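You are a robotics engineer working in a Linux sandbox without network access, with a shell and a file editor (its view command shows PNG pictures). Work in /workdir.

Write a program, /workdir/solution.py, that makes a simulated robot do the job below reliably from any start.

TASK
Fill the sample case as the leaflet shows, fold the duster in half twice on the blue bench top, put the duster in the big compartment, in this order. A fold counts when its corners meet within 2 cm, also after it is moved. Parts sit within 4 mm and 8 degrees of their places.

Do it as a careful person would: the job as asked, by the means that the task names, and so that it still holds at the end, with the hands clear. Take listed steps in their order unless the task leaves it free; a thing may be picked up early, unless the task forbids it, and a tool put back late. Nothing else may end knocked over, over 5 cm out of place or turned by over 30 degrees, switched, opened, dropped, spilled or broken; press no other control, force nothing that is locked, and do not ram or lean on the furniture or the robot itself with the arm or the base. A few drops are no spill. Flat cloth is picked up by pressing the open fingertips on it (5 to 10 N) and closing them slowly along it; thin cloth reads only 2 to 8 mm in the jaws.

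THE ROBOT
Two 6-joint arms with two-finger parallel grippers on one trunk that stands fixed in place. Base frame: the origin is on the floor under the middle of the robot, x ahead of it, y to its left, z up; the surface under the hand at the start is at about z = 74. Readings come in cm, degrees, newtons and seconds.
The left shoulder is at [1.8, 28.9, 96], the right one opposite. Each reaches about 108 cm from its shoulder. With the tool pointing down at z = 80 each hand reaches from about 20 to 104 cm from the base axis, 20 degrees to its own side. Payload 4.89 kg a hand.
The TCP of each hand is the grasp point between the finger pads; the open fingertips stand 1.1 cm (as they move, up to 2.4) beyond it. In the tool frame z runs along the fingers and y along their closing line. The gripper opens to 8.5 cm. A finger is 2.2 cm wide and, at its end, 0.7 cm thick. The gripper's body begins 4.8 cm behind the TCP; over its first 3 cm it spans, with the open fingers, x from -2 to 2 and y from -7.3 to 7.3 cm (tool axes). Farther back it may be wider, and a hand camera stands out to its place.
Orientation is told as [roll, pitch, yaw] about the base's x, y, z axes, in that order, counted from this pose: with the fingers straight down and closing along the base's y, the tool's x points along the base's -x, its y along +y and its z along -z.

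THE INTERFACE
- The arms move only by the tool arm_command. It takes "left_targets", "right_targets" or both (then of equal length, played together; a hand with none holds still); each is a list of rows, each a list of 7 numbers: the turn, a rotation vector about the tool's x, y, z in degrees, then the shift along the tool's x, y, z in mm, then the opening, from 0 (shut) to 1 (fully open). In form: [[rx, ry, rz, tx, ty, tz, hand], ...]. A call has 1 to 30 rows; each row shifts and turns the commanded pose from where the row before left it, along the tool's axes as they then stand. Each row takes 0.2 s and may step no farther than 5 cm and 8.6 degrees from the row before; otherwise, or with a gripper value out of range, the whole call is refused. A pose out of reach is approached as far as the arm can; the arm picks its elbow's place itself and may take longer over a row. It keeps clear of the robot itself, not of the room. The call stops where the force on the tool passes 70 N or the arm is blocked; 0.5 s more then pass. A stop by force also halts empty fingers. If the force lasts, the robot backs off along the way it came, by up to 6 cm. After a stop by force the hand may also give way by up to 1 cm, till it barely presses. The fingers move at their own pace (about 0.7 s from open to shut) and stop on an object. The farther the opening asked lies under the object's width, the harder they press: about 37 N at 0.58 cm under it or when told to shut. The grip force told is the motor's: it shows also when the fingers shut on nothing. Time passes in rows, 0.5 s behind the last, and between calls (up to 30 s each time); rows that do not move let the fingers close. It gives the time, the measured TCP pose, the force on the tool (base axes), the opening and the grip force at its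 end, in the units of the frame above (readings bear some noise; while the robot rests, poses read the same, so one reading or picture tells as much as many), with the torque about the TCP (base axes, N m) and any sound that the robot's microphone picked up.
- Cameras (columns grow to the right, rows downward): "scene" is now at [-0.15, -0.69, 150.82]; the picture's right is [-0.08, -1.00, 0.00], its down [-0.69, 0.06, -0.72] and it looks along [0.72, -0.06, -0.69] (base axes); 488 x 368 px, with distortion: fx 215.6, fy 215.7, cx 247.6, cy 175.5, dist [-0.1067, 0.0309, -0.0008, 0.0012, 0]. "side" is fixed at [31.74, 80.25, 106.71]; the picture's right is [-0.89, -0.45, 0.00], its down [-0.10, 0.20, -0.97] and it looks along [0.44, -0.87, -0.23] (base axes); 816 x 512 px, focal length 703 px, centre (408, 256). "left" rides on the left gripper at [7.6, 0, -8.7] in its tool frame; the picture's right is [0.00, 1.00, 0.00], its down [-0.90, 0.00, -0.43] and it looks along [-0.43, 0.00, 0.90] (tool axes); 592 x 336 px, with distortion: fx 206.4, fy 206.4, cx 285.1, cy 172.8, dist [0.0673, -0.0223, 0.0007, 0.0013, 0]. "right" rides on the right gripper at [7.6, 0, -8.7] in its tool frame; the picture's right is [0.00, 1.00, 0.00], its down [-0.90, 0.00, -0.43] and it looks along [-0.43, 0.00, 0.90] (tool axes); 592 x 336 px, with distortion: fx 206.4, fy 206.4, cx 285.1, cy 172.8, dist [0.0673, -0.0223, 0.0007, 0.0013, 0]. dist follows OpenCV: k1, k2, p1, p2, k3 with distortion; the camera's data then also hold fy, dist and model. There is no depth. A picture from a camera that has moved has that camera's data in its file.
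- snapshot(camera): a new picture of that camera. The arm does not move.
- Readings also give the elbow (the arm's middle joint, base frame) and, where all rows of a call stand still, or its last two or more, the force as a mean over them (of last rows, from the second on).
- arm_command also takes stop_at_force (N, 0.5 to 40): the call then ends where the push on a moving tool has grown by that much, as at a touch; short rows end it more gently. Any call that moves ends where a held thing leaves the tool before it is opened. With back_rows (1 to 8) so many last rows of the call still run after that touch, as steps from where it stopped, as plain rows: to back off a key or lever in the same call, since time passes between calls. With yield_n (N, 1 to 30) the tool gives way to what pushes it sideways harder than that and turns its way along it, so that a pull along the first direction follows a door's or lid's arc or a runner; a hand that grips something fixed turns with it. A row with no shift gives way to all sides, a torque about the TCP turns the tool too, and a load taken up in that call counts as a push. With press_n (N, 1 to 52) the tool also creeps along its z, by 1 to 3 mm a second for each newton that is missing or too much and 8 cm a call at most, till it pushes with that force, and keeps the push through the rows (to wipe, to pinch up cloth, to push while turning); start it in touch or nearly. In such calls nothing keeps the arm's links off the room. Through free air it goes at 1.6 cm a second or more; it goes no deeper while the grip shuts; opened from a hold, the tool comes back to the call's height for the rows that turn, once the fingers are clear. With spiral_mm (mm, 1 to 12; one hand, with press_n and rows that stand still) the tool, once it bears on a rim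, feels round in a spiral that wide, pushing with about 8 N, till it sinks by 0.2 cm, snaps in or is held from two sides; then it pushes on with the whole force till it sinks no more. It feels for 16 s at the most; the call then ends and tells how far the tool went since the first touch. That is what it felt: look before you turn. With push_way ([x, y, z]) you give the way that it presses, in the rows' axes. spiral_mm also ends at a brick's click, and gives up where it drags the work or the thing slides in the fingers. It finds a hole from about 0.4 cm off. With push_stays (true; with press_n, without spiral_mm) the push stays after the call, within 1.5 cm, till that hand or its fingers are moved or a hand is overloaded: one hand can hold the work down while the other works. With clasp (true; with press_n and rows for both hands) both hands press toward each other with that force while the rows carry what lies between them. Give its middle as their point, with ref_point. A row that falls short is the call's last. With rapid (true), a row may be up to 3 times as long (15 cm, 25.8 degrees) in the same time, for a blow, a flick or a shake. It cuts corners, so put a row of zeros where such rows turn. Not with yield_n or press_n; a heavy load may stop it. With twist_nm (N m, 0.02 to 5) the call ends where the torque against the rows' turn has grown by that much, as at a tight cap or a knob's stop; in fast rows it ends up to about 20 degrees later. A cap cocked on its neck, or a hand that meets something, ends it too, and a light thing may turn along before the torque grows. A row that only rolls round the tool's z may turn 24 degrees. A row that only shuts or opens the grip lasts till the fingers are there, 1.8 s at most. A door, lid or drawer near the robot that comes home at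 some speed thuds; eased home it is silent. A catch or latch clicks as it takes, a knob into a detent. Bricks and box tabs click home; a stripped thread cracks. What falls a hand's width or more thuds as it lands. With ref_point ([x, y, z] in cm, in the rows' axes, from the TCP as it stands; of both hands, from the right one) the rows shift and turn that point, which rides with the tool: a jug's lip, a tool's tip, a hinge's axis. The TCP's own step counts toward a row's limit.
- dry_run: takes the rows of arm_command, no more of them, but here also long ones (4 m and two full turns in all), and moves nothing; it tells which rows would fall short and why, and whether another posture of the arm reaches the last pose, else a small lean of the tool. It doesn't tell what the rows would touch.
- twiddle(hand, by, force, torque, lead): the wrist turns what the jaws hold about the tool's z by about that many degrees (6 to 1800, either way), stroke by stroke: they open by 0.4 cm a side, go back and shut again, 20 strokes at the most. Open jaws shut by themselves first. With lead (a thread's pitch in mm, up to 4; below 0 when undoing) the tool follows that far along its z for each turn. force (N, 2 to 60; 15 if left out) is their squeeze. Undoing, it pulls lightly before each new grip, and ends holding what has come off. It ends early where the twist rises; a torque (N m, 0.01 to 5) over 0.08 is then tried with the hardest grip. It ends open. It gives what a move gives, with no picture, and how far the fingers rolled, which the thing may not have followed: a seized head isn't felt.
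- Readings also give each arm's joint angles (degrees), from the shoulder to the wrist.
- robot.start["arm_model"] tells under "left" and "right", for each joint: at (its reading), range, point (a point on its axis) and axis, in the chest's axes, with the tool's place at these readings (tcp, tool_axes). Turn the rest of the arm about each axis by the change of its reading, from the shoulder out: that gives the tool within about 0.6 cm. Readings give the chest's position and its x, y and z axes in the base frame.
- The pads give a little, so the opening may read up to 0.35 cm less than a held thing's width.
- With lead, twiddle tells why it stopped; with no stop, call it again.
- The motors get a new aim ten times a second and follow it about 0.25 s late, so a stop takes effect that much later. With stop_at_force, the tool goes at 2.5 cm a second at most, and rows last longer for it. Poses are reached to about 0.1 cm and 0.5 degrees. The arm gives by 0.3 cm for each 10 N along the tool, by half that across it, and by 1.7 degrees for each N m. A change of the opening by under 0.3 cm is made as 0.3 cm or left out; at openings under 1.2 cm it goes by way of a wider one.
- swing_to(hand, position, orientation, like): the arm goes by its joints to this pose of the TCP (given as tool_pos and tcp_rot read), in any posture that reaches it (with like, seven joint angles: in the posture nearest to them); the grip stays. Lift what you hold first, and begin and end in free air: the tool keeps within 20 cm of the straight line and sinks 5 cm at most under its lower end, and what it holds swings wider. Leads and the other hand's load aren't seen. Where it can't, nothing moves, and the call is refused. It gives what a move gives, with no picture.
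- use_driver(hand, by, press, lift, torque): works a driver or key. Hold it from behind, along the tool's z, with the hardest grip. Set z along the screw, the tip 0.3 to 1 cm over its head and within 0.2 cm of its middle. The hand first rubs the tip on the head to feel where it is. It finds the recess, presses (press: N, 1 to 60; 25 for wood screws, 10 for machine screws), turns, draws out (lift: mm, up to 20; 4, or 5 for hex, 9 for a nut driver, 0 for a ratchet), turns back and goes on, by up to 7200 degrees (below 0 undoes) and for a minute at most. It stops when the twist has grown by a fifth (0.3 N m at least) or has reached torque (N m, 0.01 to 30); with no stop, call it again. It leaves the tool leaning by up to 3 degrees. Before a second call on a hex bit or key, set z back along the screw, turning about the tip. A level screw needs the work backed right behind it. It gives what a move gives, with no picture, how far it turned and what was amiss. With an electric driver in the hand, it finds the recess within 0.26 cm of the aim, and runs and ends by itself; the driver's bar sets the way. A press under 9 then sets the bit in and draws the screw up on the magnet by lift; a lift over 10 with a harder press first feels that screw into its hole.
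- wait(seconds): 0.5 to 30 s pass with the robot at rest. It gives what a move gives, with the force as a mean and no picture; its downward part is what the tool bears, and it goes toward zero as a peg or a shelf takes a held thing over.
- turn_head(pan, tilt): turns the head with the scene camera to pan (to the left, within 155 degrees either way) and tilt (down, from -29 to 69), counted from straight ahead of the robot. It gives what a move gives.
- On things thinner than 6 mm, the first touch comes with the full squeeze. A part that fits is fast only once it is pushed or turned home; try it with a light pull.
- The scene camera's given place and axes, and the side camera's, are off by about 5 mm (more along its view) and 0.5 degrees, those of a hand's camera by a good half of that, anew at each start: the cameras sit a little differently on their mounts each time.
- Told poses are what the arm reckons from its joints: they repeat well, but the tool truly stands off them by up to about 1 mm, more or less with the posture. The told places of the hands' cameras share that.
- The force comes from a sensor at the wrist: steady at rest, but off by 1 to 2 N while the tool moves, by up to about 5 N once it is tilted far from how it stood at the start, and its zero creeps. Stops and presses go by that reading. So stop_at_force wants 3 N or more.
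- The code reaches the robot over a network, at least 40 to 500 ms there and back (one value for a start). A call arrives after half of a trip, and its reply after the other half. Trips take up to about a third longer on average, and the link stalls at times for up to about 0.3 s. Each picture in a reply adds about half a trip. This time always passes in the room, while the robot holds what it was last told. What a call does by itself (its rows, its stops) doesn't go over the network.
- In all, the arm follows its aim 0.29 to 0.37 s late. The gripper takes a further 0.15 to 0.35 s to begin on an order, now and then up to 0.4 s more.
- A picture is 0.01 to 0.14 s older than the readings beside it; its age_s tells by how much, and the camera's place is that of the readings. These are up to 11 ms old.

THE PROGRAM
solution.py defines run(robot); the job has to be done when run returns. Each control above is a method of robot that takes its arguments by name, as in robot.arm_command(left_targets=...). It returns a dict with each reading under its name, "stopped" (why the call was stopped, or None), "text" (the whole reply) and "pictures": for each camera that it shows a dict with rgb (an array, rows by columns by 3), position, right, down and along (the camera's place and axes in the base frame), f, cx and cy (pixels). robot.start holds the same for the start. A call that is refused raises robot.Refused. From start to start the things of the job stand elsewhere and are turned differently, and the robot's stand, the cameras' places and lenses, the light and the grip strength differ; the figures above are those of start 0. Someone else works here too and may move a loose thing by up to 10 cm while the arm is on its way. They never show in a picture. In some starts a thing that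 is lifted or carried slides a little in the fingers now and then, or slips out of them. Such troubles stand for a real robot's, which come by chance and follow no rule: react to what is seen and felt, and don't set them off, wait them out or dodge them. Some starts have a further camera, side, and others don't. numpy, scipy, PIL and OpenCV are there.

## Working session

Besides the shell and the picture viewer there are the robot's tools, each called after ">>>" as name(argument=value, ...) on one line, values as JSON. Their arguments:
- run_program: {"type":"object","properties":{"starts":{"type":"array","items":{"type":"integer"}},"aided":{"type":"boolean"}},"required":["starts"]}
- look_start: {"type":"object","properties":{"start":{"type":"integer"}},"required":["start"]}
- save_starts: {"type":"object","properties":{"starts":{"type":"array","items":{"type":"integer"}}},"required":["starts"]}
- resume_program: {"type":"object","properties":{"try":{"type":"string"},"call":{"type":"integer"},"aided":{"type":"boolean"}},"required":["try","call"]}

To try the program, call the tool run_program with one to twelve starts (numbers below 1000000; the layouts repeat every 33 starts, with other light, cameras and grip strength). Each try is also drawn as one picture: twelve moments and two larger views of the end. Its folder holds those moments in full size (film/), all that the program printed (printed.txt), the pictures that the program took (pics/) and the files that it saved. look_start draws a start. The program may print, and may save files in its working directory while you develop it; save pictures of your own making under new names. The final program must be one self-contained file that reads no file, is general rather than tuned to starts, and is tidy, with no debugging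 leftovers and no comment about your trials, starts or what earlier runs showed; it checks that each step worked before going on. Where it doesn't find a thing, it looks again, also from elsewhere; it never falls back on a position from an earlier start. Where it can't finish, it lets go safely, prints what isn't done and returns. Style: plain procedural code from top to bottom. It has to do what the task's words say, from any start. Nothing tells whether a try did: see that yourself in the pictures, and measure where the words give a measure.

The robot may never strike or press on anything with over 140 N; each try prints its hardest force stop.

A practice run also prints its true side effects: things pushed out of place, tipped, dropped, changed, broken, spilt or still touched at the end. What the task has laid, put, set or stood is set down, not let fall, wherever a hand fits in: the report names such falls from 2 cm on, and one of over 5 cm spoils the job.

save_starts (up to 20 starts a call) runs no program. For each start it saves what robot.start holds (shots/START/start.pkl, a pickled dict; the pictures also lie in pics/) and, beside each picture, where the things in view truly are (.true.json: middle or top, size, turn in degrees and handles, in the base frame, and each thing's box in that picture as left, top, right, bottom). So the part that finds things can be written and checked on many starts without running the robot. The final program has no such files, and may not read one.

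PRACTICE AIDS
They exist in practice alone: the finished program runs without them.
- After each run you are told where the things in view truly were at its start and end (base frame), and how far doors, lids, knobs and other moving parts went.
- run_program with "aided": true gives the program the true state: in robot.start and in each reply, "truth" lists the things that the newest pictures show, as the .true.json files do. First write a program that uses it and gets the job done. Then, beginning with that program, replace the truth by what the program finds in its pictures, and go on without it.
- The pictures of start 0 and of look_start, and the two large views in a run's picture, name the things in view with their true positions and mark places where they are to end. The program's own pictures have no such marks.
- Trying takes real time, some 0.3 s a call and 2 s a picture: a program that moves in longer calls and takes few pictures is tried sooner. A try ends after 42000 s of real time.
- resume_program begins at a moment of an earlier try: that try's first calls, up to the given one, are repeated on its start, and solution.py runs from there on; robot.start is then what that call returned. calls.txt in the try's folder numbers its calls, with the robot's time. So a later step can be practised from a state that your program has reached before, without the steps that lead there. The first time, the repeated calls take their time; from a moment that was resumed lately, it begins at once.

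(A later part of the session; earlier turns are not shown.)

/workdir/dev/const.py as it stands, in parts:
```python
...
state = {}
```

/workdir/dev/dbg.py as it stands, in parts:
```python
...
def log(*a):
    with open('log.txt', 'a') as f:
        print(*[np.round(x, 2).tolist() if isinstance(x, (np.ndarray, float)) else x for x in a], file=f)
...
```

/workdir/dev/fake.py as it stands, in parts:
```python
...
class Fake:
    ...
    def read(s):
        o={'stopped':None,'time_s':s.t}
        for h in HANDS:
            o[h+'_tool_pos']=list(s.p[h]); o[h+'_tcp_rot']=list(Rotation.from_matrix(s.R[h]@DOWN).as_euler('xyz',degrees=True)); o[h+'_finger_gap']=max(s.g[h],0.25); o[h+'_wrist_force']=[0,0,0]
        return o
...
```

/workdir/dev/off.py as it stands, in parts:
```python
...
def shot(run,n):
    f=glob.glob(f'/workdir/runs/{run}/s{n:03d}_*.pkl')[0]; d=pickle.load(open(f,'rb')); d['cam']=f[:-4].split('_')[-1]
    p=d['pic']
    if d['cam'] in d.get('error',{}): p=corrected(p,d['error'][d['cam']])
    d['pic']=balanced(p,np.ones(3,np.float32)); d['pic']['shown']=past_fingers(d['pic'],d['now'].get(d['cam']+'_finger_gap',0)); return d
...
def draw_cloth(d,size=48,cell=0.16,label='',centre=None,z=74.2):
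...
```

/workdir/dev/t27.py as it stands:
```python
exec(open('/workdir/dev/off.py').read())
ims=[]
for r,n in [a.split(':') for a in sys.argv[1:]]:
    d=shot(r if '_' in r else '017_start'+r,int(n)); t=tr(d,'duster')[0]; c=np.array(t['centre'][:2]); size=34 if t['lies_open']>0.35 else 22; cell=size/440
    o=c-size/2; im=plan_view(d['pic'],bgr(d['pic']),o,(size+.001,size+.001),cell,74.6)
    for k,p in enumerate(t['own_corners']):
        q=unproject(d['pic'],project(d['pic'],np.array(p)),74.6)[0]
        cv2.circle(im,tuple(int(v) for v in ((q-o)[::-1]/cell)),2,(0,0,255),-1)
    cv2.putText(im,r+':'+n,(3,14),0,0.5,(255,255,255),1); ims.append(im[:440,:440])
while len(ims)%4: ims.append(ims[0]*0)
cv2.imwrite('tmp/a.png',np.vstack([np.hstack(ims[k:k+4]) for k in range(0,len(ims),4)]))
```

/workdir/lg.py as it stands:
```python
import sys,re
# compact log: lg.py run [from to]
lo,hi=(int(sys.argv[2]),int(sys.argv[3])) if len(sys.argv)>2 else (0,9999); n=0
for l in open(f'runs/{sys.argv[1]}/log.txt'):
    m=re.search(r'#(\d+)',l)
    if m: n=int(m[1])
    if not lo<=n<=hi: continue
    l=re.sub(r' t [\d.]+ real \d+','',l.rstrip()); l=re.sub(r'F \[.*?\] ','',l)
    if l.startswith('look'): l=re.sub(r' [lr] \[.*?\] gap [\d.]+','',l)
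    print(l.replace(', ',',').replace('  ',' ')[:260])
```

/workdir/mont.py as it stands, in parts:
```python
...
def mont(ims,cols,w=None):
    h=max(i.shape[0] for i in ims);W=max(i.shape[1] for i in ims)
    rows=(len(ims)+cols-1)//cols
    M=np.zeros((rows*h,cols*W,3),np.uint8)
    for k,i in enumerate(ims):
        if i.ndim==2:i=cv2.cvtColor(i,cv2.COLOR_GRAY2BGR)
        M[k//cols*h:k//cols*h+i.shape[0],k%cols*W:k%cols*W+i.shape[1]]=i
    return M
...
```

View /workdir/tmp/a.png

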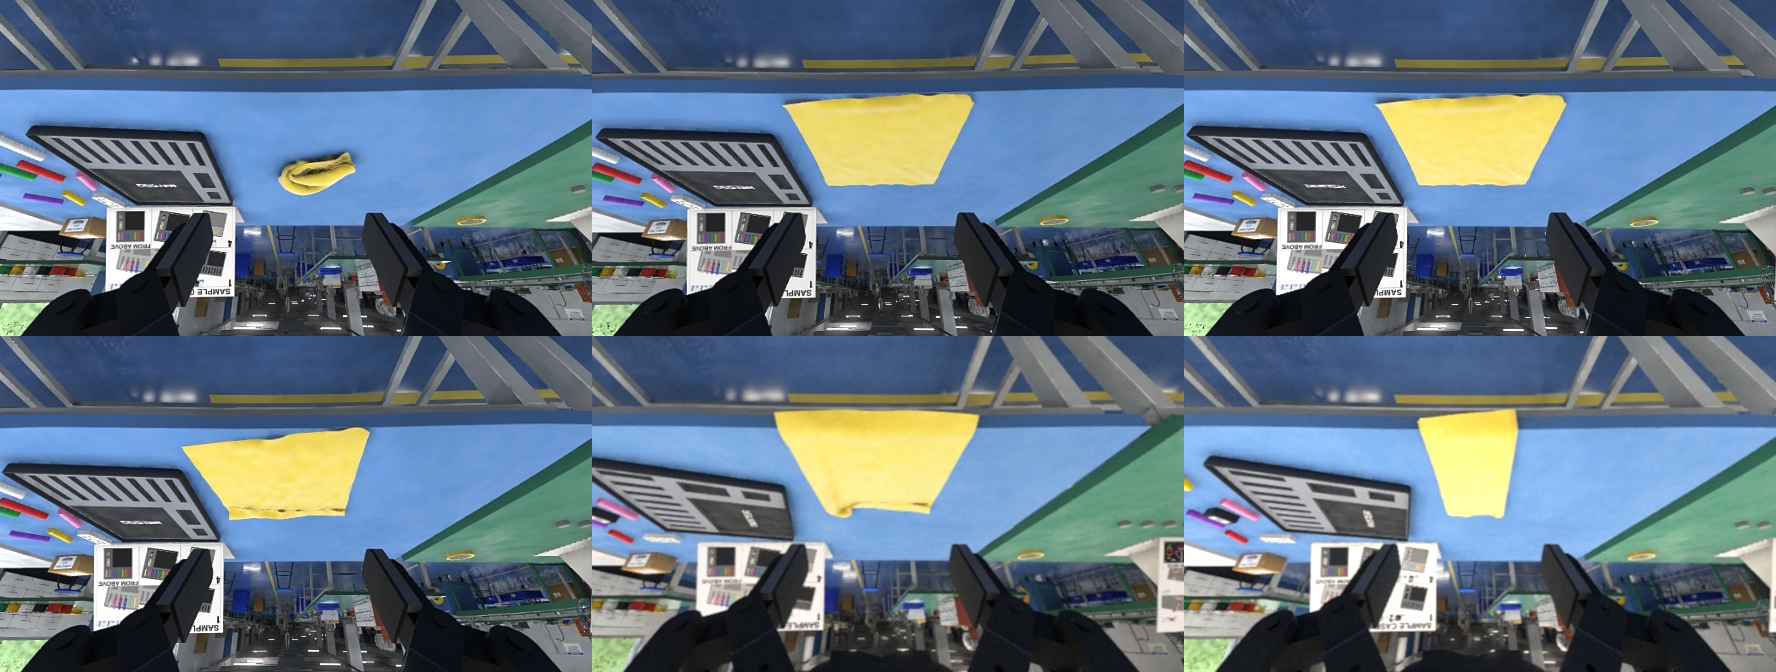

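```bash
cd /workdir && cat > dev/t34.py <<'E'
exec(open('/workdir/dev/off.py').read())
ims=[]
for r,n in [a.split(':') for a in sys.argv[1:]]:
    d=shot(r,int(n)); state['front']=d['front']; ims.append(draw_cloth(d,44,0.11,r[9:]+':'+n)[:400,:400])
cv2.imwrite('tmp/a.png',mont(ims,4))
E
python3 dev/t34.py 019_start68:71 019_start75:83 019_start75:133 019_start82:69 019_start84:71 019_start84:117 019_start68:113 019_start83:79; python3 lg.py 019_start74 27 100 | grep -v "^head\|most"
```

```text
look #27 ([[70.8,33.6,75.2],[78.2,31.3,74.1],[86.0,28.4,74.1],[72.0,32.1,75.5]],0.19,80.0)
== attempt 0 0
== box 0 [80.34,27.45,126.73] [20.02,11.68] 0.69
pinched #31 l [80.3,25.1,81.9,-67.0,0.2,-0.1] gap 0.41 ([[71.7,31.2,74.9],[78.9,31.4,74.1],[85.5,27.4,74.1],[73.0,30.6,75.7]],0.17,81.5)
  side False
brought #33 l [52.1,29.4,116.4,-89.9,0.1,0.2] gap 0.32 ([[48.7,38.4,106.4],[50.6,28.2,97.1],[53.2,25.2,103.3],[47.9,35.6,107.8]],0.13,116.0)
brought #34 l [70.0,29.7,82.3,-89.8,0.2,0.2] gap 0.32 ([[65.9,40.0,74.1],[55.8,27.0,71.1],[63.6,26.8,74.1],[65.1,37.9,75.9]],0.26,81.9)
  excess 12 0.61
  tail [53.47,25.44] angle 79 inward 19 [10.4,8.0] depth 4.08
scooped #38 r [57.7,25.6,77.8,106.3,54.1,33.2] gap 6.53 ([[65.9,40.0,74.1],[56.3,26.6,75.0],[63.7,26.7,74.1],[65.1,37.9,75.9]],0.25,81.9)
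taken #39 r [55.6,25.3,75.4,106.3,54.5,33.4] gap 0.23 ([[65.9,40.0,74.1],[56.5,26.6,74.9],[63.6,26.7,74.1],[65.1,37.9,75.9]],0.25,81.9)
  half 7.08
brought #41 l [52.1,42.8,107.3,-90.3,-0.0,-25.3] gap 0.32 r [52.0,26.0,106.9,89.8,0.5,40.1] gap 0.23 ([[53.0,47.6,93.0],[52.0,27.5,106.2],[53.5,34.1,96.0],[48.1,44.6,96.5]],0.17,107.5)
brought #42 l [69.9,42.9,82.1,-89.7,-0.1,-25.0] gap 0.32 r [70.0,26.1,81.8,90.2,-0.1,40.1] gap 0.23 ([[62.8,49.9,74.1],[70.0,27.5,81.1],[65.8,33.8,74.1],[62.9,45.4,74.3]],0.2,82.3)
  excess 12 -7.67
brought #45 l [52.1,42.7,107.2,-90.2,-0.1,-24.8] gap 0.32 r [52.1,26.2,107.0,89.8,0.1,39.8] gap 0.23 ([[51.7,48.3,93.5],[52.1,27.6,106.3],[53.6,34.2,95.8],[48.0,44.7,96.4]],0.16,107.4)
brought #46 l [61.0,42.8,82.2,-90.0,0.0,-25.2] gap 0.32 r [60.9,26.2,81.8,90.0,-0.1,40.1] gap 0.23 ([[57.1,49.6,71.1],[60.9,27.6,81.1],[57.4,33.8,73.8],[54.7,45.0,73.3]],0.18,82.4)
  excess 3 1.21
brought #48 l [62.0,42.8,82.2,-89.9,0.0,-24.7] gap 0.32 r [62.0,26.0,81.8,90.0,-0.1,40.1] gap 0.23 ([[56.7,49.5,71.4],[62.1,27.4,81.1],[57.9,33.9,74.1],[55.3,45.0,73.8]],0.19,82.4)
  excess 4.0 0.49
released #52 l [62.0,46.1,87.0,-89.8,0.2,-24.7] gap 4.55 ([[57.3,50.0,71.3],[62.1,27.5,81.1],[57.3,34.8,74.1],[55.7,46.2,73.1]],0.21,81.1)
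  tail [53.53,40.07] angle 119 inward 19 [7.2,7.8] depth 4.02
scooped #55 l [58.2,41.4,77.9,-95.0,53.5,-11.6] gap 6.55 ([[56.1,49.5,73.3],[62.1,27.4,81.1],[57.7,35.1,74.6],[56.9,45.8,74.5]],0.23,81.1)
taken #56 l [55.8,41.5,75.8,-95.0,54.1,-11.5] gap 0.2 ([[56.3,49.5,73.0],[62.1,27.4,81.1],[57.7,35.2,74.5],[56.7,46.0,74.5]],0.23,81.1)
brought #58 l [51.9,46.1,106.8,-90.0,0.1,-41.7] gap 0.17 r [51.8,23.1,106.8,90.5,-0.1,41.3] gap 0.17 ([[57.3,48.5,96.5],[51.1,26.4,105.8],[48.2,23.9,79.1],[49.6,43.5,75.8]],0.15,105.8)
  stopped: stopped in row 4 (right hand): the held thing left the tool
brought #59 l [51.4,48.7,94.1,-90.0,-0.1,-38.9] gap 0.17 r [51.4,20.9,94.1,90.0,0.1,39.0] gap 0.0 stopped in row 4 (ri ([[56.0,54.4,85.5],[49.1,40.6,78.0],[46.2,53.6,60.2],[56.3,50.7,62.1]],0.15,92.7)
== spread 0 False 112.2
brought #61 l [75.1,30.6,82.4,-90.0,0.0,-20.1] gap 0.17 ([[80.2,31.2,74.1],[74.4,22.5,74.1],[58.6,26.4,75.3],[69.8,38.2,74.1]],0.23,80.8)
released #64 l [75.1,33.4,87.2,-89.9,0.0,-20.2] gap 4.44 ([[79.2,31.6,74.1],[73.6,22.6,74.1],[58.1,26.1,75.3],[69.4,38.4,74.1]],0.26,79.2)
look #67 ([[79.2,31.6,74.1],[73.6,22.6,74.1],[58.1,26.1,75.3],[69.4,38.4,74.1]],0.26,79.2)
== attempt 0 0
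== box 0 [70.3,30.53,58.76] [19.1,16.81] 0.69
pinched #71 l [75.4,29.6,81.2,55.9,0.2,-0.1] gap 0.29 ([[78.9,30.7,74.1],[73.3,22.7,74.1],[58.0,26.0,75.3],[69.6,38.6,74.3]],0.24,80.7)
  side False
brought #73 l [52.2,29.7,116.3,89.9,-0.0,-0.2] gap 0.29 ([[58.0,33.2,108.2],[57.8,28.6,101.8],[43.4,28.7,84.9],[50.5,31.8,85.3]],0.14,115.8)
brought #74 l [69.9,29.9,82.5,90.3,-0.0,0.3] gap 0.29 ([[70.7,36.1,74.1],[61.7,26.0,74.1],[52.7,31.4,58.8],[58.1,32.3,58.9]],0.26,82.1)
  excess 12 10.21
brought #76 l [81.6,29.6,82.4,89.9,-0.1,-0.1] gap 0.29 ([[80.9,32.5,74.1],[74.1,26.1,74.1],[53.2,30.7,72.8],[55.9,33.2,71.4]],0.42,81.9)
  excess 23.58 1.93
brought #78 l [83.1,29.7,82.4,89.9,-0.0,-0.1] gap 0.29 ([[82.6,32.4,74.1],[75.6,26.1,74.1],[54.4,30.5,74.5],[56.2,33.1,73.1]],0.43,81.9)
  excess 25.03 -0.23
  tail [54.81,30.63] angle 110 inward 4 [4.4,3.4] depth 2.74
scooped #82 r [57.7,29.9,77.9,106.3,54.2,33.6] gap 6.55 ([[82.7,32.4,74.1],[75.7,26.1,74.1],[54.6,30.5,75.9],[56.1,33.1,74.7]],0.42,81.9)
taken #83 r [55.6,29.6,75.6,106.3,55.0,33.7] gap 0.35 ([[82.8,32.6,74.1],[75.9,26.0,74.1],[54.5,30.1,76.2],[56.0,33.1,75.0]],0.43,82.0)
  half 13.09
brought #85 l [52.0,48.6,107.2,90.2,0.5,-25.0] gap 0.29 r [52.0,20.1,106.8,90.1,0.3,40.0] gap 0.32 ([[48.8,47.7,98.3],[55.5,41.0,94.7],[51.9,20.3,108.1],[51.7,23.6,107.1]],0.21,108.1)
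brought #86 l [70.0,48.7,82.0,89.9,-0.5,-25.0] gap 0.29 r [69.9,20.0,81.7,89.9,0.1,40.1] gap 0.32 ([[64.9,47.7,74.1],[68.7,39.0,74.1],[69.9,20.2,83.0],[69.7,23.5,82.0]],0.22,83.0)
  excess 12 -11.03
brought #89 l [52.1,48.8,107.2,90.0,0.1,-25.0] gap 0.29 r [52.1,20.0,106.9,89.9,-0.0,40.0] gap 0.32 ([[50.2,47.9,98.5],[55.9,41.1,94.8],[52.1,20.2,108.2],[51.8,23.5,107.2]],0.2,108.2)
brought #90 l [60.9,48.8,82.1,89.8,-0.4,-25.0] gap 0.29 r [61.0,20.0,81.8,89.9,0.1,40.0] gap 0.32 ([[57.3,47.7,73.8],[59.5,38.9,74.1],[61.0,20.2,83.1],[60.8,23.5,82.1]],0.21,83.1)
  excess 3 -1.79
== spread 0 False 173.6
brought #92 l [75.0,48.7,82.4,90.1,0.1,-20.1] gap 0.29 r [75.1,20.8,82.2,90.1,0.1,20.0] gap 0.32 ([[70.9,47.7,74.4],[78.9,39.5,74.1],[75.1,21.4,83.4],[75.0,24.2,81.3]],0.24,83.4)
released #95 l [75.0,51.4,87.2,90.2,0.2,-20.2] gap 4.52 r [75.1,18.1,87.3,90.1,0.1,20.1] gap 4.52 ([[73.8,49.3,74.1],[78.3,40.0,74.1],[79.1,18.7,74.5],[70.6,21.7,74.1]],0.36,77.8)
look #99 ([[73.8,49.3,74.1],[78.3,40.0,74.1],[79.1,18.7,74.5],[70.6,21.7,74.1]],0.36,77.8)
== attempt 0 0
== box 0 [75.19,35.42,92.3] [33.06,11.56] 0.81
```

View /workdir/tmp/a.png

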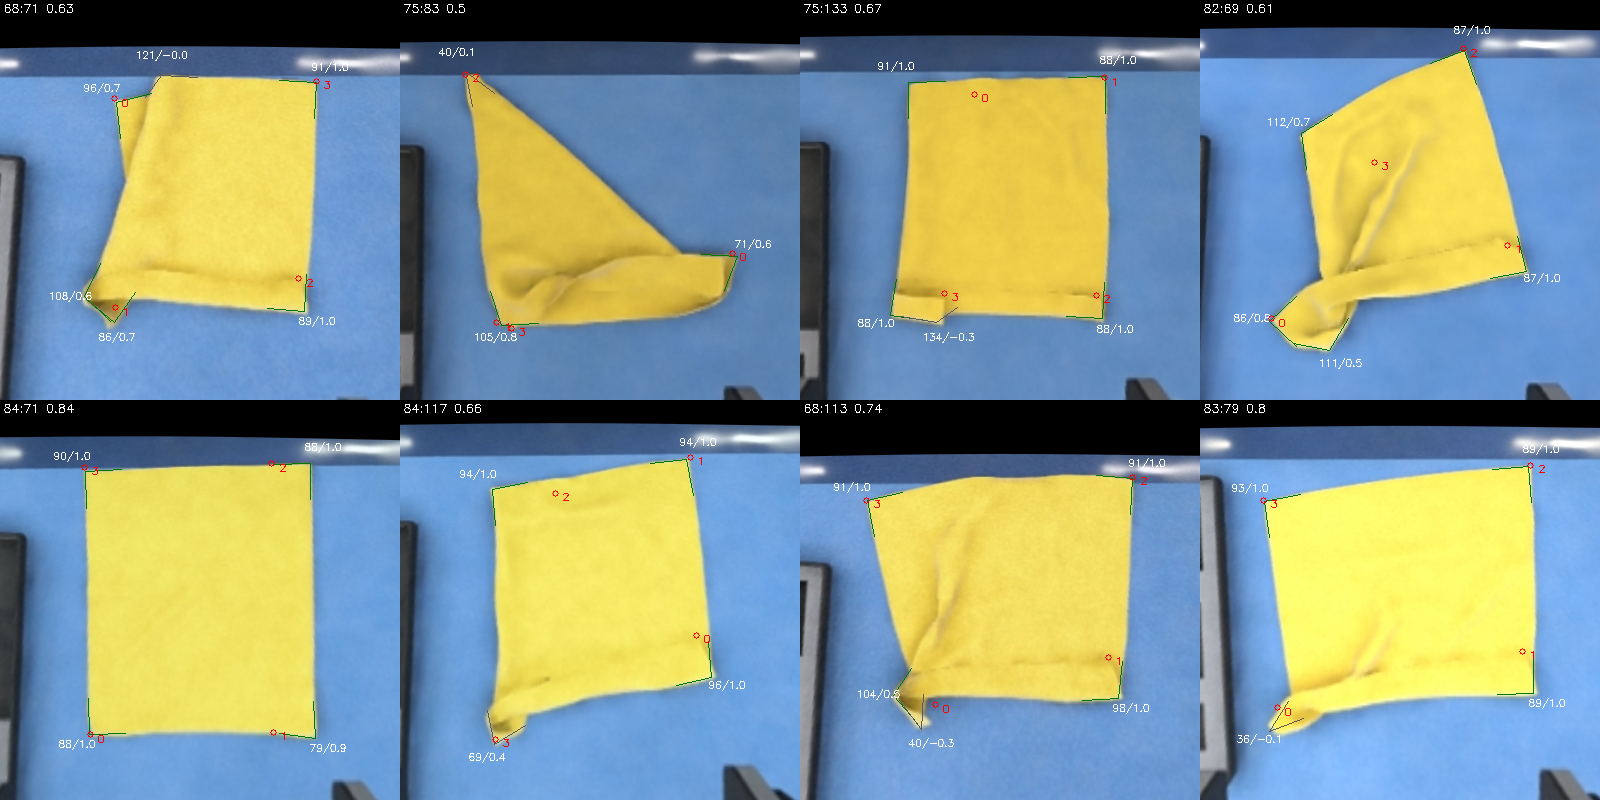

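```bash
cd /workdir && cat > dev/t35.py <<'E'
import re,sys,glob,numpy as np,ast
np.set_printoptions(precision=1,suppress=True,floatmode='fixed',sign=' ',linewidth=200)
def corners(l):
    m=re.search(r'\((\[\[.*?\]\])',l); return np.array(ast.literal_eval(m[1]))
for f in sorted(glob.glob('runs/%s_start*/log.txt'%sys.argv[1])):
    L=open(f).read().split('\n')
    for i,l in enumerate(L):
        if l.startswith('   stow') and len(L)>i+8:
            turn=np.radians(float(l.split()[-1])); R=np.array([[np.cos(turn),-np.sin(turn)],[np.sin(turn),np.cos(turn)]])
            j=max(k for k in range(i) if L[k].startswith('== attempt'))
            C0=corners(L[j-1]); order=np.argsort(C0[:,2]); print(f.split('/')[1],'turn %.0f'%np.degrees(turn),L[i-3].strip())
            for k in [j-1]+list(range(i-5,i+9)):
                if '([[' in L[k] :
                    C=corners(L[k])[order]; D=C-C[0]
                    if k>i: D[:,:2]=D[:,:2]@R
                    print('   ',L[k].split()[0].ljust(8),C[0],*D[1:],re.findall(r'gap ([\d.]+)',L[k]))
E
python3 dev/t35.py 019 | awk '/^019/{p=($1~/72|76|83|86|66/)} p'
```

```text
019_start66 turn -15 overhangs [2.86, 2.86]
    look     [ 62.0  26.5  74.1] [-0.4  0.5  0.1] [ 0.2  0.5  0.3] [ 0.0  0.8  0.5] ['8.48']
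    look     [ 56.0  25.0  73.6] [-0.3  0.4  0.1] [ 0.2  0.4  0.5] [ 0.0  0.6  0.7] ['8.48']
    scooped  [ 56.1  25.0  75.1] [-0.3  0.5  0.3] [ 0.3  0.5  0.2] [ 0.1  0.7  0.5] ['6.48', '6.52']
    taken    [ 56.1  25.1  75.4] [-0.4  0.4  0.3] [ 0.1  0.4  0.2] [-0.1  0.7  0.4] ['0.49', '0.49']
    brought  [89.8 -2.6 93.1] [-0.0  0.5  0.3] [ 0.2  0.5 -0.1] [ 0.2  0.7  0.2] ['0.43', '0.43']
    brought  [85.3 -1.5 82.3] [-0.0  0.4  0.3] [ 0.2  0.4  0.0] [ 0.2  0.7  0.2] ['0.43', '0.43']
    brought  [ 79.9   0.0  77.7] [-0.1  0.4  0.4] [ 0.2  0.4  0.1] [ 0.1  0.7  0.3] ['0.43', '0.43']
    opened   [ 80.7   0.0  78.2] [-0.0  0.5  0.4] [ 0.2  0.5  0.1] [ 0.3  0.8  0.4] ['3.01', '3.04']
    landed   [ 78.1   0.4  74.6] [-0.2  0.5  0.1] [ 0.4  0.4  0.3] [ 0.3  0.7  0.5] ['3.01', '3.04']
    look     [ 78.1   0.4  74.6] [-0.2  0.5  0.1] [ 0.4  0.4  0.3] [ 0.3  0.7  0.5] ['8.48']
019_start72 turn -8 overhangs [2.95, 3.07]
    look     [ 62.4  21.4  74.1] [-0.6 -0.1  0.5] [ 0.2  0.5  0.5] [ 0.0 -0.1  0.8] ['8.51']
    look     [ 56.6  22.0  72.8] [-1.2 -0.1  0.7] [-0.3  0.4  1.2] [-0.7 -0.1  1.5] ['8.51']
    scooped  [ 56.5  21.9  74.8] [-0.7  0.1  0.4] [ 0.2  0.5  0.3] [-0.2  0.0  0.6] ['6.51', '6.49']
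    taken    [ 56.2  22.1  75.1] [-0.7  0.0  0.5] [ 0.2  0.4  0.2] [-0.2 -0.1  0.5] ['0.48', '0.53']
    brought  [78.0 -2.5 93.1] [-0.2  0.1  0.7] [ 0.1  0.4 -0.1] [ 0.1 -0.1  0.3] ['0.4', '0.44']
    brought  [73.7 -2.1 82.0] [-0.3 -0.0  0.7] [ 0.3  0.3 -0.1] [ 0.1 -0.1  0.4] ['0.4', '0.44']
    brought  [68.2 -1.2 77.5] [-0.3 -0.0  0.8] [ 0.4  0.4  0.0] [ 0.1 -0.1  0.5] ['0.4', '0.44']
    opened   [68.1 -0.8 78.4] [ 0.2  0.1  0.7] [ 0.9  0.4  0.1] [ 1.2  0.1  0.8] ['3.04', '2.97']
    landed   [65.2 -0.8 74.6] [ 0.1 -0.1  0.5] [ 1.8  0.2  0.5] [ 1.5 -0.1  0.6] ['3.04', '2.97']
    look     [65.2 -0.8 74.6] [ 0.1 -0.1  0.5] [ 1.8  0.2  0.5] [ 1.5 -0.1  0.6] ['8.51']
019_start76 turn 3 overhangs [3.1, 2.62]
    look     [ 66.6  13.7  74.1] [ 0.0  0.2  0.2] [ 0.0  1.2  0.6] [ 0.3  1.1  0.7] ['8.51']
    look     [ 61.3  13.9  73.1] [-0.3  0.3  0.8] [-0.4  1.2  1.3] [ 0.0  1.1  1.5] ['8.51']
    scooped  [ 61.2  13.9  75.0] [-0.1  0.3  0.2] [ 0.1  1.3  0.6] [ 0.4  1.1  0.6] ['6.53', '6.46']
    taken    [ 61.0  14.0  75.2] [-0.1  0.3  0.2] [-0.1  1.2  0.3] [ 0.2  1.1  0.3] ['0.35', '0.45']
    brought  [84.9 -9.3 93.5] [ 0.0  0.4  0.2] [ 0.2  1.3  0.1] [ 0.3  1.2 -0.1] ['0.35', '0.38']
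    brought  [80.2 -9.5 82.2] [ 0.0  0.3  0.2] [ 0.2  1.2  0.2] [ 0.4  1.1  0.0] ['0.35', '0.38']
    brought  [74.6 -9.8 77.7] [ 0.0  0.3  0.1] [ 0.2  1.2  0.1] [ 0.4  1.1 -0.1] ['0.35', '0.45']
    opened   [75.3 -9.8 78.1] [ 0.5  0.5  0.2] [ 0.8  1.3  0.2] [ 0.9  1.2  0.1] ['2.94', '3.04']
    landed   [ 72.7 -10.0  74.6] [ 0.0  0.3  0.2] [ 0.6  1.4  0.6] [ 1.1  1.2  0.7] ['2.94', '3.04']
    look     [ 72.7 -10.0  74.6] [ 0.0  0.3  0.2] [ 0.6  1.4  0.6] [ 1.1  1.2  0.7] ['8.51']
019_start83 turn 3 overhangs [2.58, 2.82]
    look     [ 67.3  18.7  74.1] [-0.7  0.4  0.1] [ 0.6 -0.1  0.2] [ 0.1 -0.4  0.7] ['8.52']
    look     [ 61.3  19.4  73.8] [-0.6  0.4  0.0] [ 0.6 -0.1  0.4] [ 0.0 -0.3  0.8] ['8.52']
    scooped  [ 61.5  19.5  75.0] [-0.6  0.3  0.5] [ 0.5 -0.2  0.0] [ 0.1 -0.4  0.6] ['6.52', '6.52']
    taken    [ 61.5  19.6  75.2] [-0.6  0.4  0.5] [ 0.4 -0.2  0.0] [ 0.0 -0.4  0.4] ['0.44', '0.44']
    brought  [ 93.8 -10.9  93.0] [-0.1  0.4  0.6] [ 0.4 -0.2 -0.4] [ 0.3 -0.4  0.2] ['0.4', '0.4']
    brought  [ 89.1 -11.2  82.0] [-0.2  0.4  0.6] [ 0.4 -0.2 -0.3] [ 0.2 -0.4  0.2] ['0.4', '0.4']
    brought  [ 83.5 -11.5  77.4] [-0.2  0.4  0.5] [ 0.4 -0.2 -0.4] [ 0.2 -0.4  0.2] ['0.4', '0.4']
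    opened   [ 84.4 -11.3  77.7] [ 0.0  0.5  0.8] [ 0.3 -0.2 -0.1] [ 0.6 -0.2  0.7] ['3.0', '3.0']
    landed   [ 81.6 -11.7  74.6] [-0.6  0.5  0.2] [ 0.9 -0.0  0.3] [ 0.5 -0.3  0.7] ['3.0', '3.0']
    look     [ 81.6 -11.7  74.6] [-0.6  0.5  0.2] [ 0.9 -0.0  0.3] [ 0.5 -0.3  0.7] ['8.52']
019_start86 turn 1 overhangs [2.45, 2.82]
    look     [61.9 -9.2 74.1] [-0.4  0.5  0.1] [ 0.6  0.0  0.3] [ 0.3 -0.3  1.0] ['8.53']
    look     [56.1 -8.8 73.4] [-0.2  0.5 -0.1] [ 0.5  0.0  0.8] [ 0.1 -0.4  1.4] ['8.53']
    scooped  [56.2 -8.7 75.1] [-0.4  0.5  0.3] [ 0.6  0.0  0.0] [ 0.4 -0.4  0.8] ['6.53', '6.47']
    taken    [56.1 -8.6 75.3] [-0.3  0.5  0.3] [ 0.5 -0.1 -0.1] [ 0.2 -0.4  0.2] ['0.53', '0.47']
    brought  [ 79.3 -31.5  93.6] [ 0.0  0.5  0.2] [ 0.4 -0.1 -0.5] [ 0.3 -0.4 -0.1] ['0.45', '0.45']
    brought  [ 74.5 -31.9  82.3] [-0.1  0.5  0.2] [ 0.4 -0.1 -0.4] [ 0.3 -0.5  0.0] ['0.45', '0.45']
    brought  [ 68.9 -31.9  77.8] [-0.1  0.5  0.2] [ 0.4 -0.1 -0.4] [ 0.3 -0.5  0.0] ['0.45', '0.45']
    opened   [ 69.4 -31.8  78.1] [-0.2  0.5  0.3] [ 0.6 -0.1 -0.2] [ 1.0 -0.3  0.4] ['3.05', '3.0']
    landed   [ 66.8 -32.1  74.6] [ 0.0  0.4  0.2] [ 1.3 -0.1  0.3] [ 1.1 -0.4  1.0] ['3.05', '2.95']
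    look     [ 66.8 -32.1  74.6] [ 0.0  0.4  0.2] [ 1.3 -0.1  0.3] [ 1.1 -0.4  1.0] ['8.53']
```

```bash
cd /workdir && python3 dev/t27.py 019_start72:124 019_start72:152 019_start76:149 019_start83:158 019_start86:153 019_start70:152 019_start74:232 019_start68:204 2>&1 | tail -3; ls runs/019_start72/s1[45]*
```

```text
    d=shot(r if '_' in r else '017_start'+r,int(n)); t=tr(d,'duster')[0]; c=np.array(t['centre'][:2]); size=34 if t['lies_open']>0.35 else 22; cell=size/440
  File "<string>", line 28, in shot
IndexError: list index out of range
runs/019_start72/s148_left.pkl
```

```bash
cd /workdir && python3 lg.py 019_start74 135 240 | grep "^look\|^landed\|^taken\|^opened\|^slid" | sed 's/ [lr] \[[^]]*\] gap [0-9.]*//g' ; python3 lg.py 019_start72 69 130 | grep -v "^head" | sed 's/ [lr] \[[^]]*\] gap [0-9.]*//g'; sed -i 's/d=shot(r if/n=max(k for k in nums(r) if k<=int(n)); n=str(n); d=shot(r if/' dev/t27.py;  python3 dev/t27.py 019_start72:124 019_start72:152 019_start76:149 019_start83:158 019_start74:177 019_start74:208 019_start74:232 019_start68:204 2>&1 | tail -3
```

```text
look #139 ([[57.6,50.6,75.5],[80.5,48.4,74.2],[81.7,22.1,76.4],[57.6,21.6,74.1]],0.89,76.7)
look #141 ([[57.6,50.6,75.5],[80.5,48.4,74.2],[81.7,22.1,76.4],[57.6,21.6,74.1]],0.89,76.7)
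slid #144 ([[55.4,49.0,72.1],[77.9,48.0,74.3],[81.3,22.4,76.5],[57.2,19.9,74.1]],0.87,76.9)
look #147 ([[55.3,48.8,71.7],[77.9,48.0,74.3],[81.2,22.4,76.5],[57.2,19.8,74.1]],0.87,76.9)
slid #150 ([[55.4,48.8,71.7],[77.8,48.0,74.2],[80.2,21.8,76.4],[56.3,20.4,73.5]],0.87,76.7)
look #153 ([[55.3,48.9,71.8],[77.8,48.0,74.2],[80.2,21.8,76.4],[56.3,20.3,73.5]],0.86,76.6)
slid #156 ([[55.2,49.2,74.2],[77.9,47.9,74.2],[80.3,21.8,76.4],[56.3,20.5,73.7]],0.87,76.7)
look #159 ([[55.4,49.2,71.9],[77.8,47.9,74.2],[80.3,21.8,76.4],[56.4,20.4,73.6]],0.87,76.7)
taken #162 ([[56.4,48.9,75.2],[77.9,47.9,74.2],[80.0,21.7,76.4],[56.2,20.8,75.3]],0.87,76.6)
opened #170 ([[65.7,47.1,77.8],[60.8,48.0,74.3],[61.4,18.8,74.5],[64.3,20.1,77.6]],0.52,77.8)
landed #171 ([[62.0,48.0,75.2],[60.7,48.0,74.4],[61.4,18.8,74.5],[62.2,19.0,74.4]],0.52,75.5)
look #177 ([[62.0,48.0,75.2],[60.7,48.0,74.4],[61.4,18.8,74.5],[62.2,19.0,74.4]],0.52,75.5)
look #179 ([[62.0,48.0,75.2],[60.7,48.0,74.4],[61.4,18.8,74.5],[62.2,19.0,74.4]],0.52,75.5)
slid #182 ([[61.8,28.1,75.2],[61.7,26.9,74.4],[90.4,26.7,74.6],[90.3,27.6,74.4]],0.5,75.4)
look #185 ([[61.7,28.1,75.2],[61.7,26.9,74.4],[90.5,26.7,74.6],[90.3,27.6,74.5]],0.5,75.5)
slid #188 ([[56.2,21.3,74.5],[56.0,20.2,74.1],[85.7,21.6,74.5],[85.4,22.4,74.4]],0.51,75.4)
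look #191 ([[56.2,21.2,74.4],[56.2,20.1,73.5],[85.7,21.5,74.5],[85.4,22.4,74.4]],0.51,75.4)
taken #194 ([[56.2,21.2,75.4],[56.4,20.1,75.1],[85.5,21.6,74.5],[85.2,22.5,74.4]],0.51,75.8)
opened #202 ([[64.4,21.4,77.6],[64.2,20.7,77.7],[61.5,20.7,74.3],[62.0,20.9,74.1]],0.27,78.6)
landed #203 ([[62.4,21.3,75.6],[61.7,20.7,74.9],[61.5,20.7,74.2],[62.0,20.9,74.1]],0.27,75.6)
look #208 ([[62.4,21.3,75.6],[61.7,20.7,74.9],[61.5,20.7,74.2],[62.0,20.9,74.1]],0.27,75.6)
look #214 ([[62.4,21.3,75.6],[61.7,20.7,74.9],[61.5,20.7,74.2],[62.0,20.9,74.1]],0.27,75.6)
slid #217 ([[56.6,20.8,75.4],[55.9,20.2,74.8],[55.7,20.2,73.9],[56.2,20.4,73.8]],0.26,75.4)
look #220 ([[56.5,20.9,75.4],[55.9,20.2,74.3],[55.8,20.2,73.5],[56.3,20.5,73.5]],0.26,75.4)
taken #223 ([[56.4,20.9,75.4],[56.0,20.4,75.6],[55.8,20.4,75.6],[56.4,20.6,75.2]],0.25,76.0)
opened #227 ([[72.8,-16.1,78.1],[72.6,-16.5,78.4],[72.0,-16.6,78.3],[72.0,-16.5,77.6]],0.22,78.4)
landed #228 ([[70.4,-16.4,76.4],[69.7,-17.0,75.4],[69.3,-17.0,74.8],[69.7,-17.0,74.6]],0.26,76.4)
look #232 ([[70.4,-16.4,76.4],[69.7,-17.0,75.4],[69.3,-17.0,74.8],[69.7,-17.0,74.6]],0.26,76.4)
look #69 ([[87.9,19.3,74.8],[59.3,20.4,74.7],[59.9,49.6,74.1],[87.6,42.3,74.9]],0.88,76.8)
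== attempt 0 0
== box 0 [73.27,34.14,87.13] [29.34,29.2] 0.88
look #71 ([[87.9,19.3,74.8],[59.3,20.4,74.7],[59.9,49.6,74.1],[87.6,42.3,74.9]],0.88,76.8)
  edge [59.67,34.78,-0.89] 29.47
  overhangs [-1.54,-1.25]
slid #74 ([[84.6,20.3,74.5],[55.9,21.4,73.4],[56.5,50.7,73.2],[84.4,45.3,74.9]],0.91,76.7)
look #77 ([[84.6,20.3,74.5],[55.8,21.4,73.2],[56.6,50.7,73.0],[84.3,45.3,74.9]],0.91,76.7)
  edge [55.35,36.09,-1.48] 28.66
  overhangs [2.59,3.31]
scooped #79 ([[84.6,20.3,74.5],[56.2,21.5,75.6],[56.4,50.4,75.3],[84.4,45.3,74.9]],0.92,76.7)
taken #80 ([[84.6,20.3,74.5],[55.5,21.8,75.5],[56.0,50.2,75.8],[83.8,45.9,74.9]],0.92,76.6)
brought #82 ([[52.3,20.1,76.6],[52.0,21.8,106.2],[52.0,50.5,105.7],[53.9,47.0,77.5]],0.1,106.2)
brought #83 ([[61.8,20.6,74.5],[81.4,21.8,87.2],[82.0,50.5,86.8],[61.8,48.5,74.1]],0.7,87.2)
brought #84 ([[61.8,20.6,74.5],[68.8,21.9,85.7],[68.8,50.4,85.4],[61.8,48.5,74.1]],0.52,85.7)
below #86 ([[61.8,20.6,74.5],[68.8,21.9,85.7],[68.8,50.4,85.4],[61.8,48.5,74.1]],0.52,85.7)
  below ([61.8,48.5],97,1.0) ([62.2,21.0],94,1.0)
  insets [1.86,2.46] [61.97,34.74,0.91]
brought #87 ([[61.8,20.6,74.5],[64.4,20.9,78.2],[63.4,49.2,78.1],[61.8,48.5,74.1]],0.51,78.2)
opened #88 ([[61.8,20.6,74.5],[65.4,21.5,78.4],[63.5,48.8,78.3],[61.8,48.5,74.1]],0.51,78.4)
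landed #89 ([[61.7,20.6,74.5],[63.3,20.5,75.3],[61.7,49.6,74.6],[61.8,48.6,74.1]],0.52,75.7)
== fold 1 True 190.2
look #93 ([[61.7,20.6,74.5],[63.3,20.5,75.3],[61.7,49.6,74.6],[61.8,48.6,74.1]],0.52,75.7)
== attempt 0 1
== box 1 [69.19,35.15,90.27] [30.25,14.83] 0.95
== fit [30.25,14.52,14.65] [1.6,1.0,29.14,28.0,29.0,28.14] 1.2
look #95 ([[61.7,20.6,74.5],[63.3,20.5,75.3],[61.7,49.6,74.6],[61.8,48.6,74.1]],0.52,75.7)
  edge [69.22,50.15,-88.77] 15.89
  overhangs [-4.03,-4.01]
slid #98 ([[87.5,26.0,74.4],[87.9,27.5,75.2],[60.0,28.9,74.5],[60.9,29.0,74.1]],0.49,76.3)
look #101 ([[87.6,26.0,74.4],[88.0,27.5,75.2],[60.0,29.0,74.6],[60.9,29.0,74.1]],0.49,76.1)
  edge [59.8,36.69,-5.59] 15.24
  overhangs [-2.45,-2.33]
slid #104 ([[85.6,23.7,74.5],[85.4,25.2,75.3],[56.2,21.2,74.2],[57.2,21.6,73.5]],0.5,75.7)
look #107 ([[85.5,23.6,74.5],[85.4,25.1,75.3],[56.2,21.1,74.0],[57.2,21.5,73.5]],0.5,75.7)
  edge [54.74,28.25,5.8] 14.67
  overhangs [3.79,2.47]
scooped #109 ([[85.5,23.6,74.5],[85.4,25.1,75.3],[56.5,21.1,75.4],[57.2,21.6,74.2]],0.5,76.6)
taken #110 ([[85.3,23.5,74.5],[85.2,25.0,75.3],[56.1,21.2,75.3],[56.9,21.6,74.7]],0.49,76.0)
brought #112 ([[51.4,23.8,75.3],[52.3,24.1,75.9],[52.0,21.4,105.3],[51.9,21.8,104.4]],0.08,106.0)
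brought #113 ([[61.8,21.3,74.8],[62.4,21.4,74.1],[81.5,21.5,86.5],[81.7,21.9,85.6]],0.36,87.5)
brought #114 ([[61.8,21.3,74.8],[62.4,21.4,74.1],[69.0,21.4,85.0],[69.2,21.8,84.1]],0.26,85.9)
below #116 ([[61.8,21.3,74.8],[62.4,21.4,74.1],[69.0,21.4,85.0],[69.2,21.8,84.1]],0.26,85.9)
  below ([61.4,36.0],90,1.0) ([61.8,21.6],92,1.0)
  insets [2.86,1.76] [61.61,28.79,1.83]
brought #117 ([[61.8,21.3,74.9],[62.3,21.4,74.1],[63.7,21.5,77.7],[64.1,21.8,76.8]],0.26,78.6)
opened #118 ([[61.8,21.3,74.8],[62.4,21.4,74.1],[64.3,21.7,78.1],[64.1,22.2,77.2]],0.26,78.8)
landed #119 ([[61.8,21.3,74.6],[62.4,21.4,74.1],[62.4,21.3,74.9],[62.6,21.9,74.6]],0.26,76.2)
== fold 2 True 267.1
look #124 ([[61.8,21.3,74.6],[62.4,21.4,74.1],[62.4,21.3,74.9],[62.6,21.9,74.6]],0.26,76.2)
== attempt 0 2
== box 2 [68.9,28.79,92.73] [15.38,15.09] 0.96
== fit [15.38,14.76,15.05] [0.61,0.63,0.1,1.0,0.6,0.54] 0.8
  spot case [79.68,0.29,262.1] 0.72 0.98
look #130 ([[61.8,21.3,74.6],[62.4,21.4,74.1],[62.4,21.3,74.9],[62.6,21.9,74.6]],0.26,76.2)
  edge [61.44,28.31,3.22] 15.41
  overhangs [-3.41,-4.01]
```

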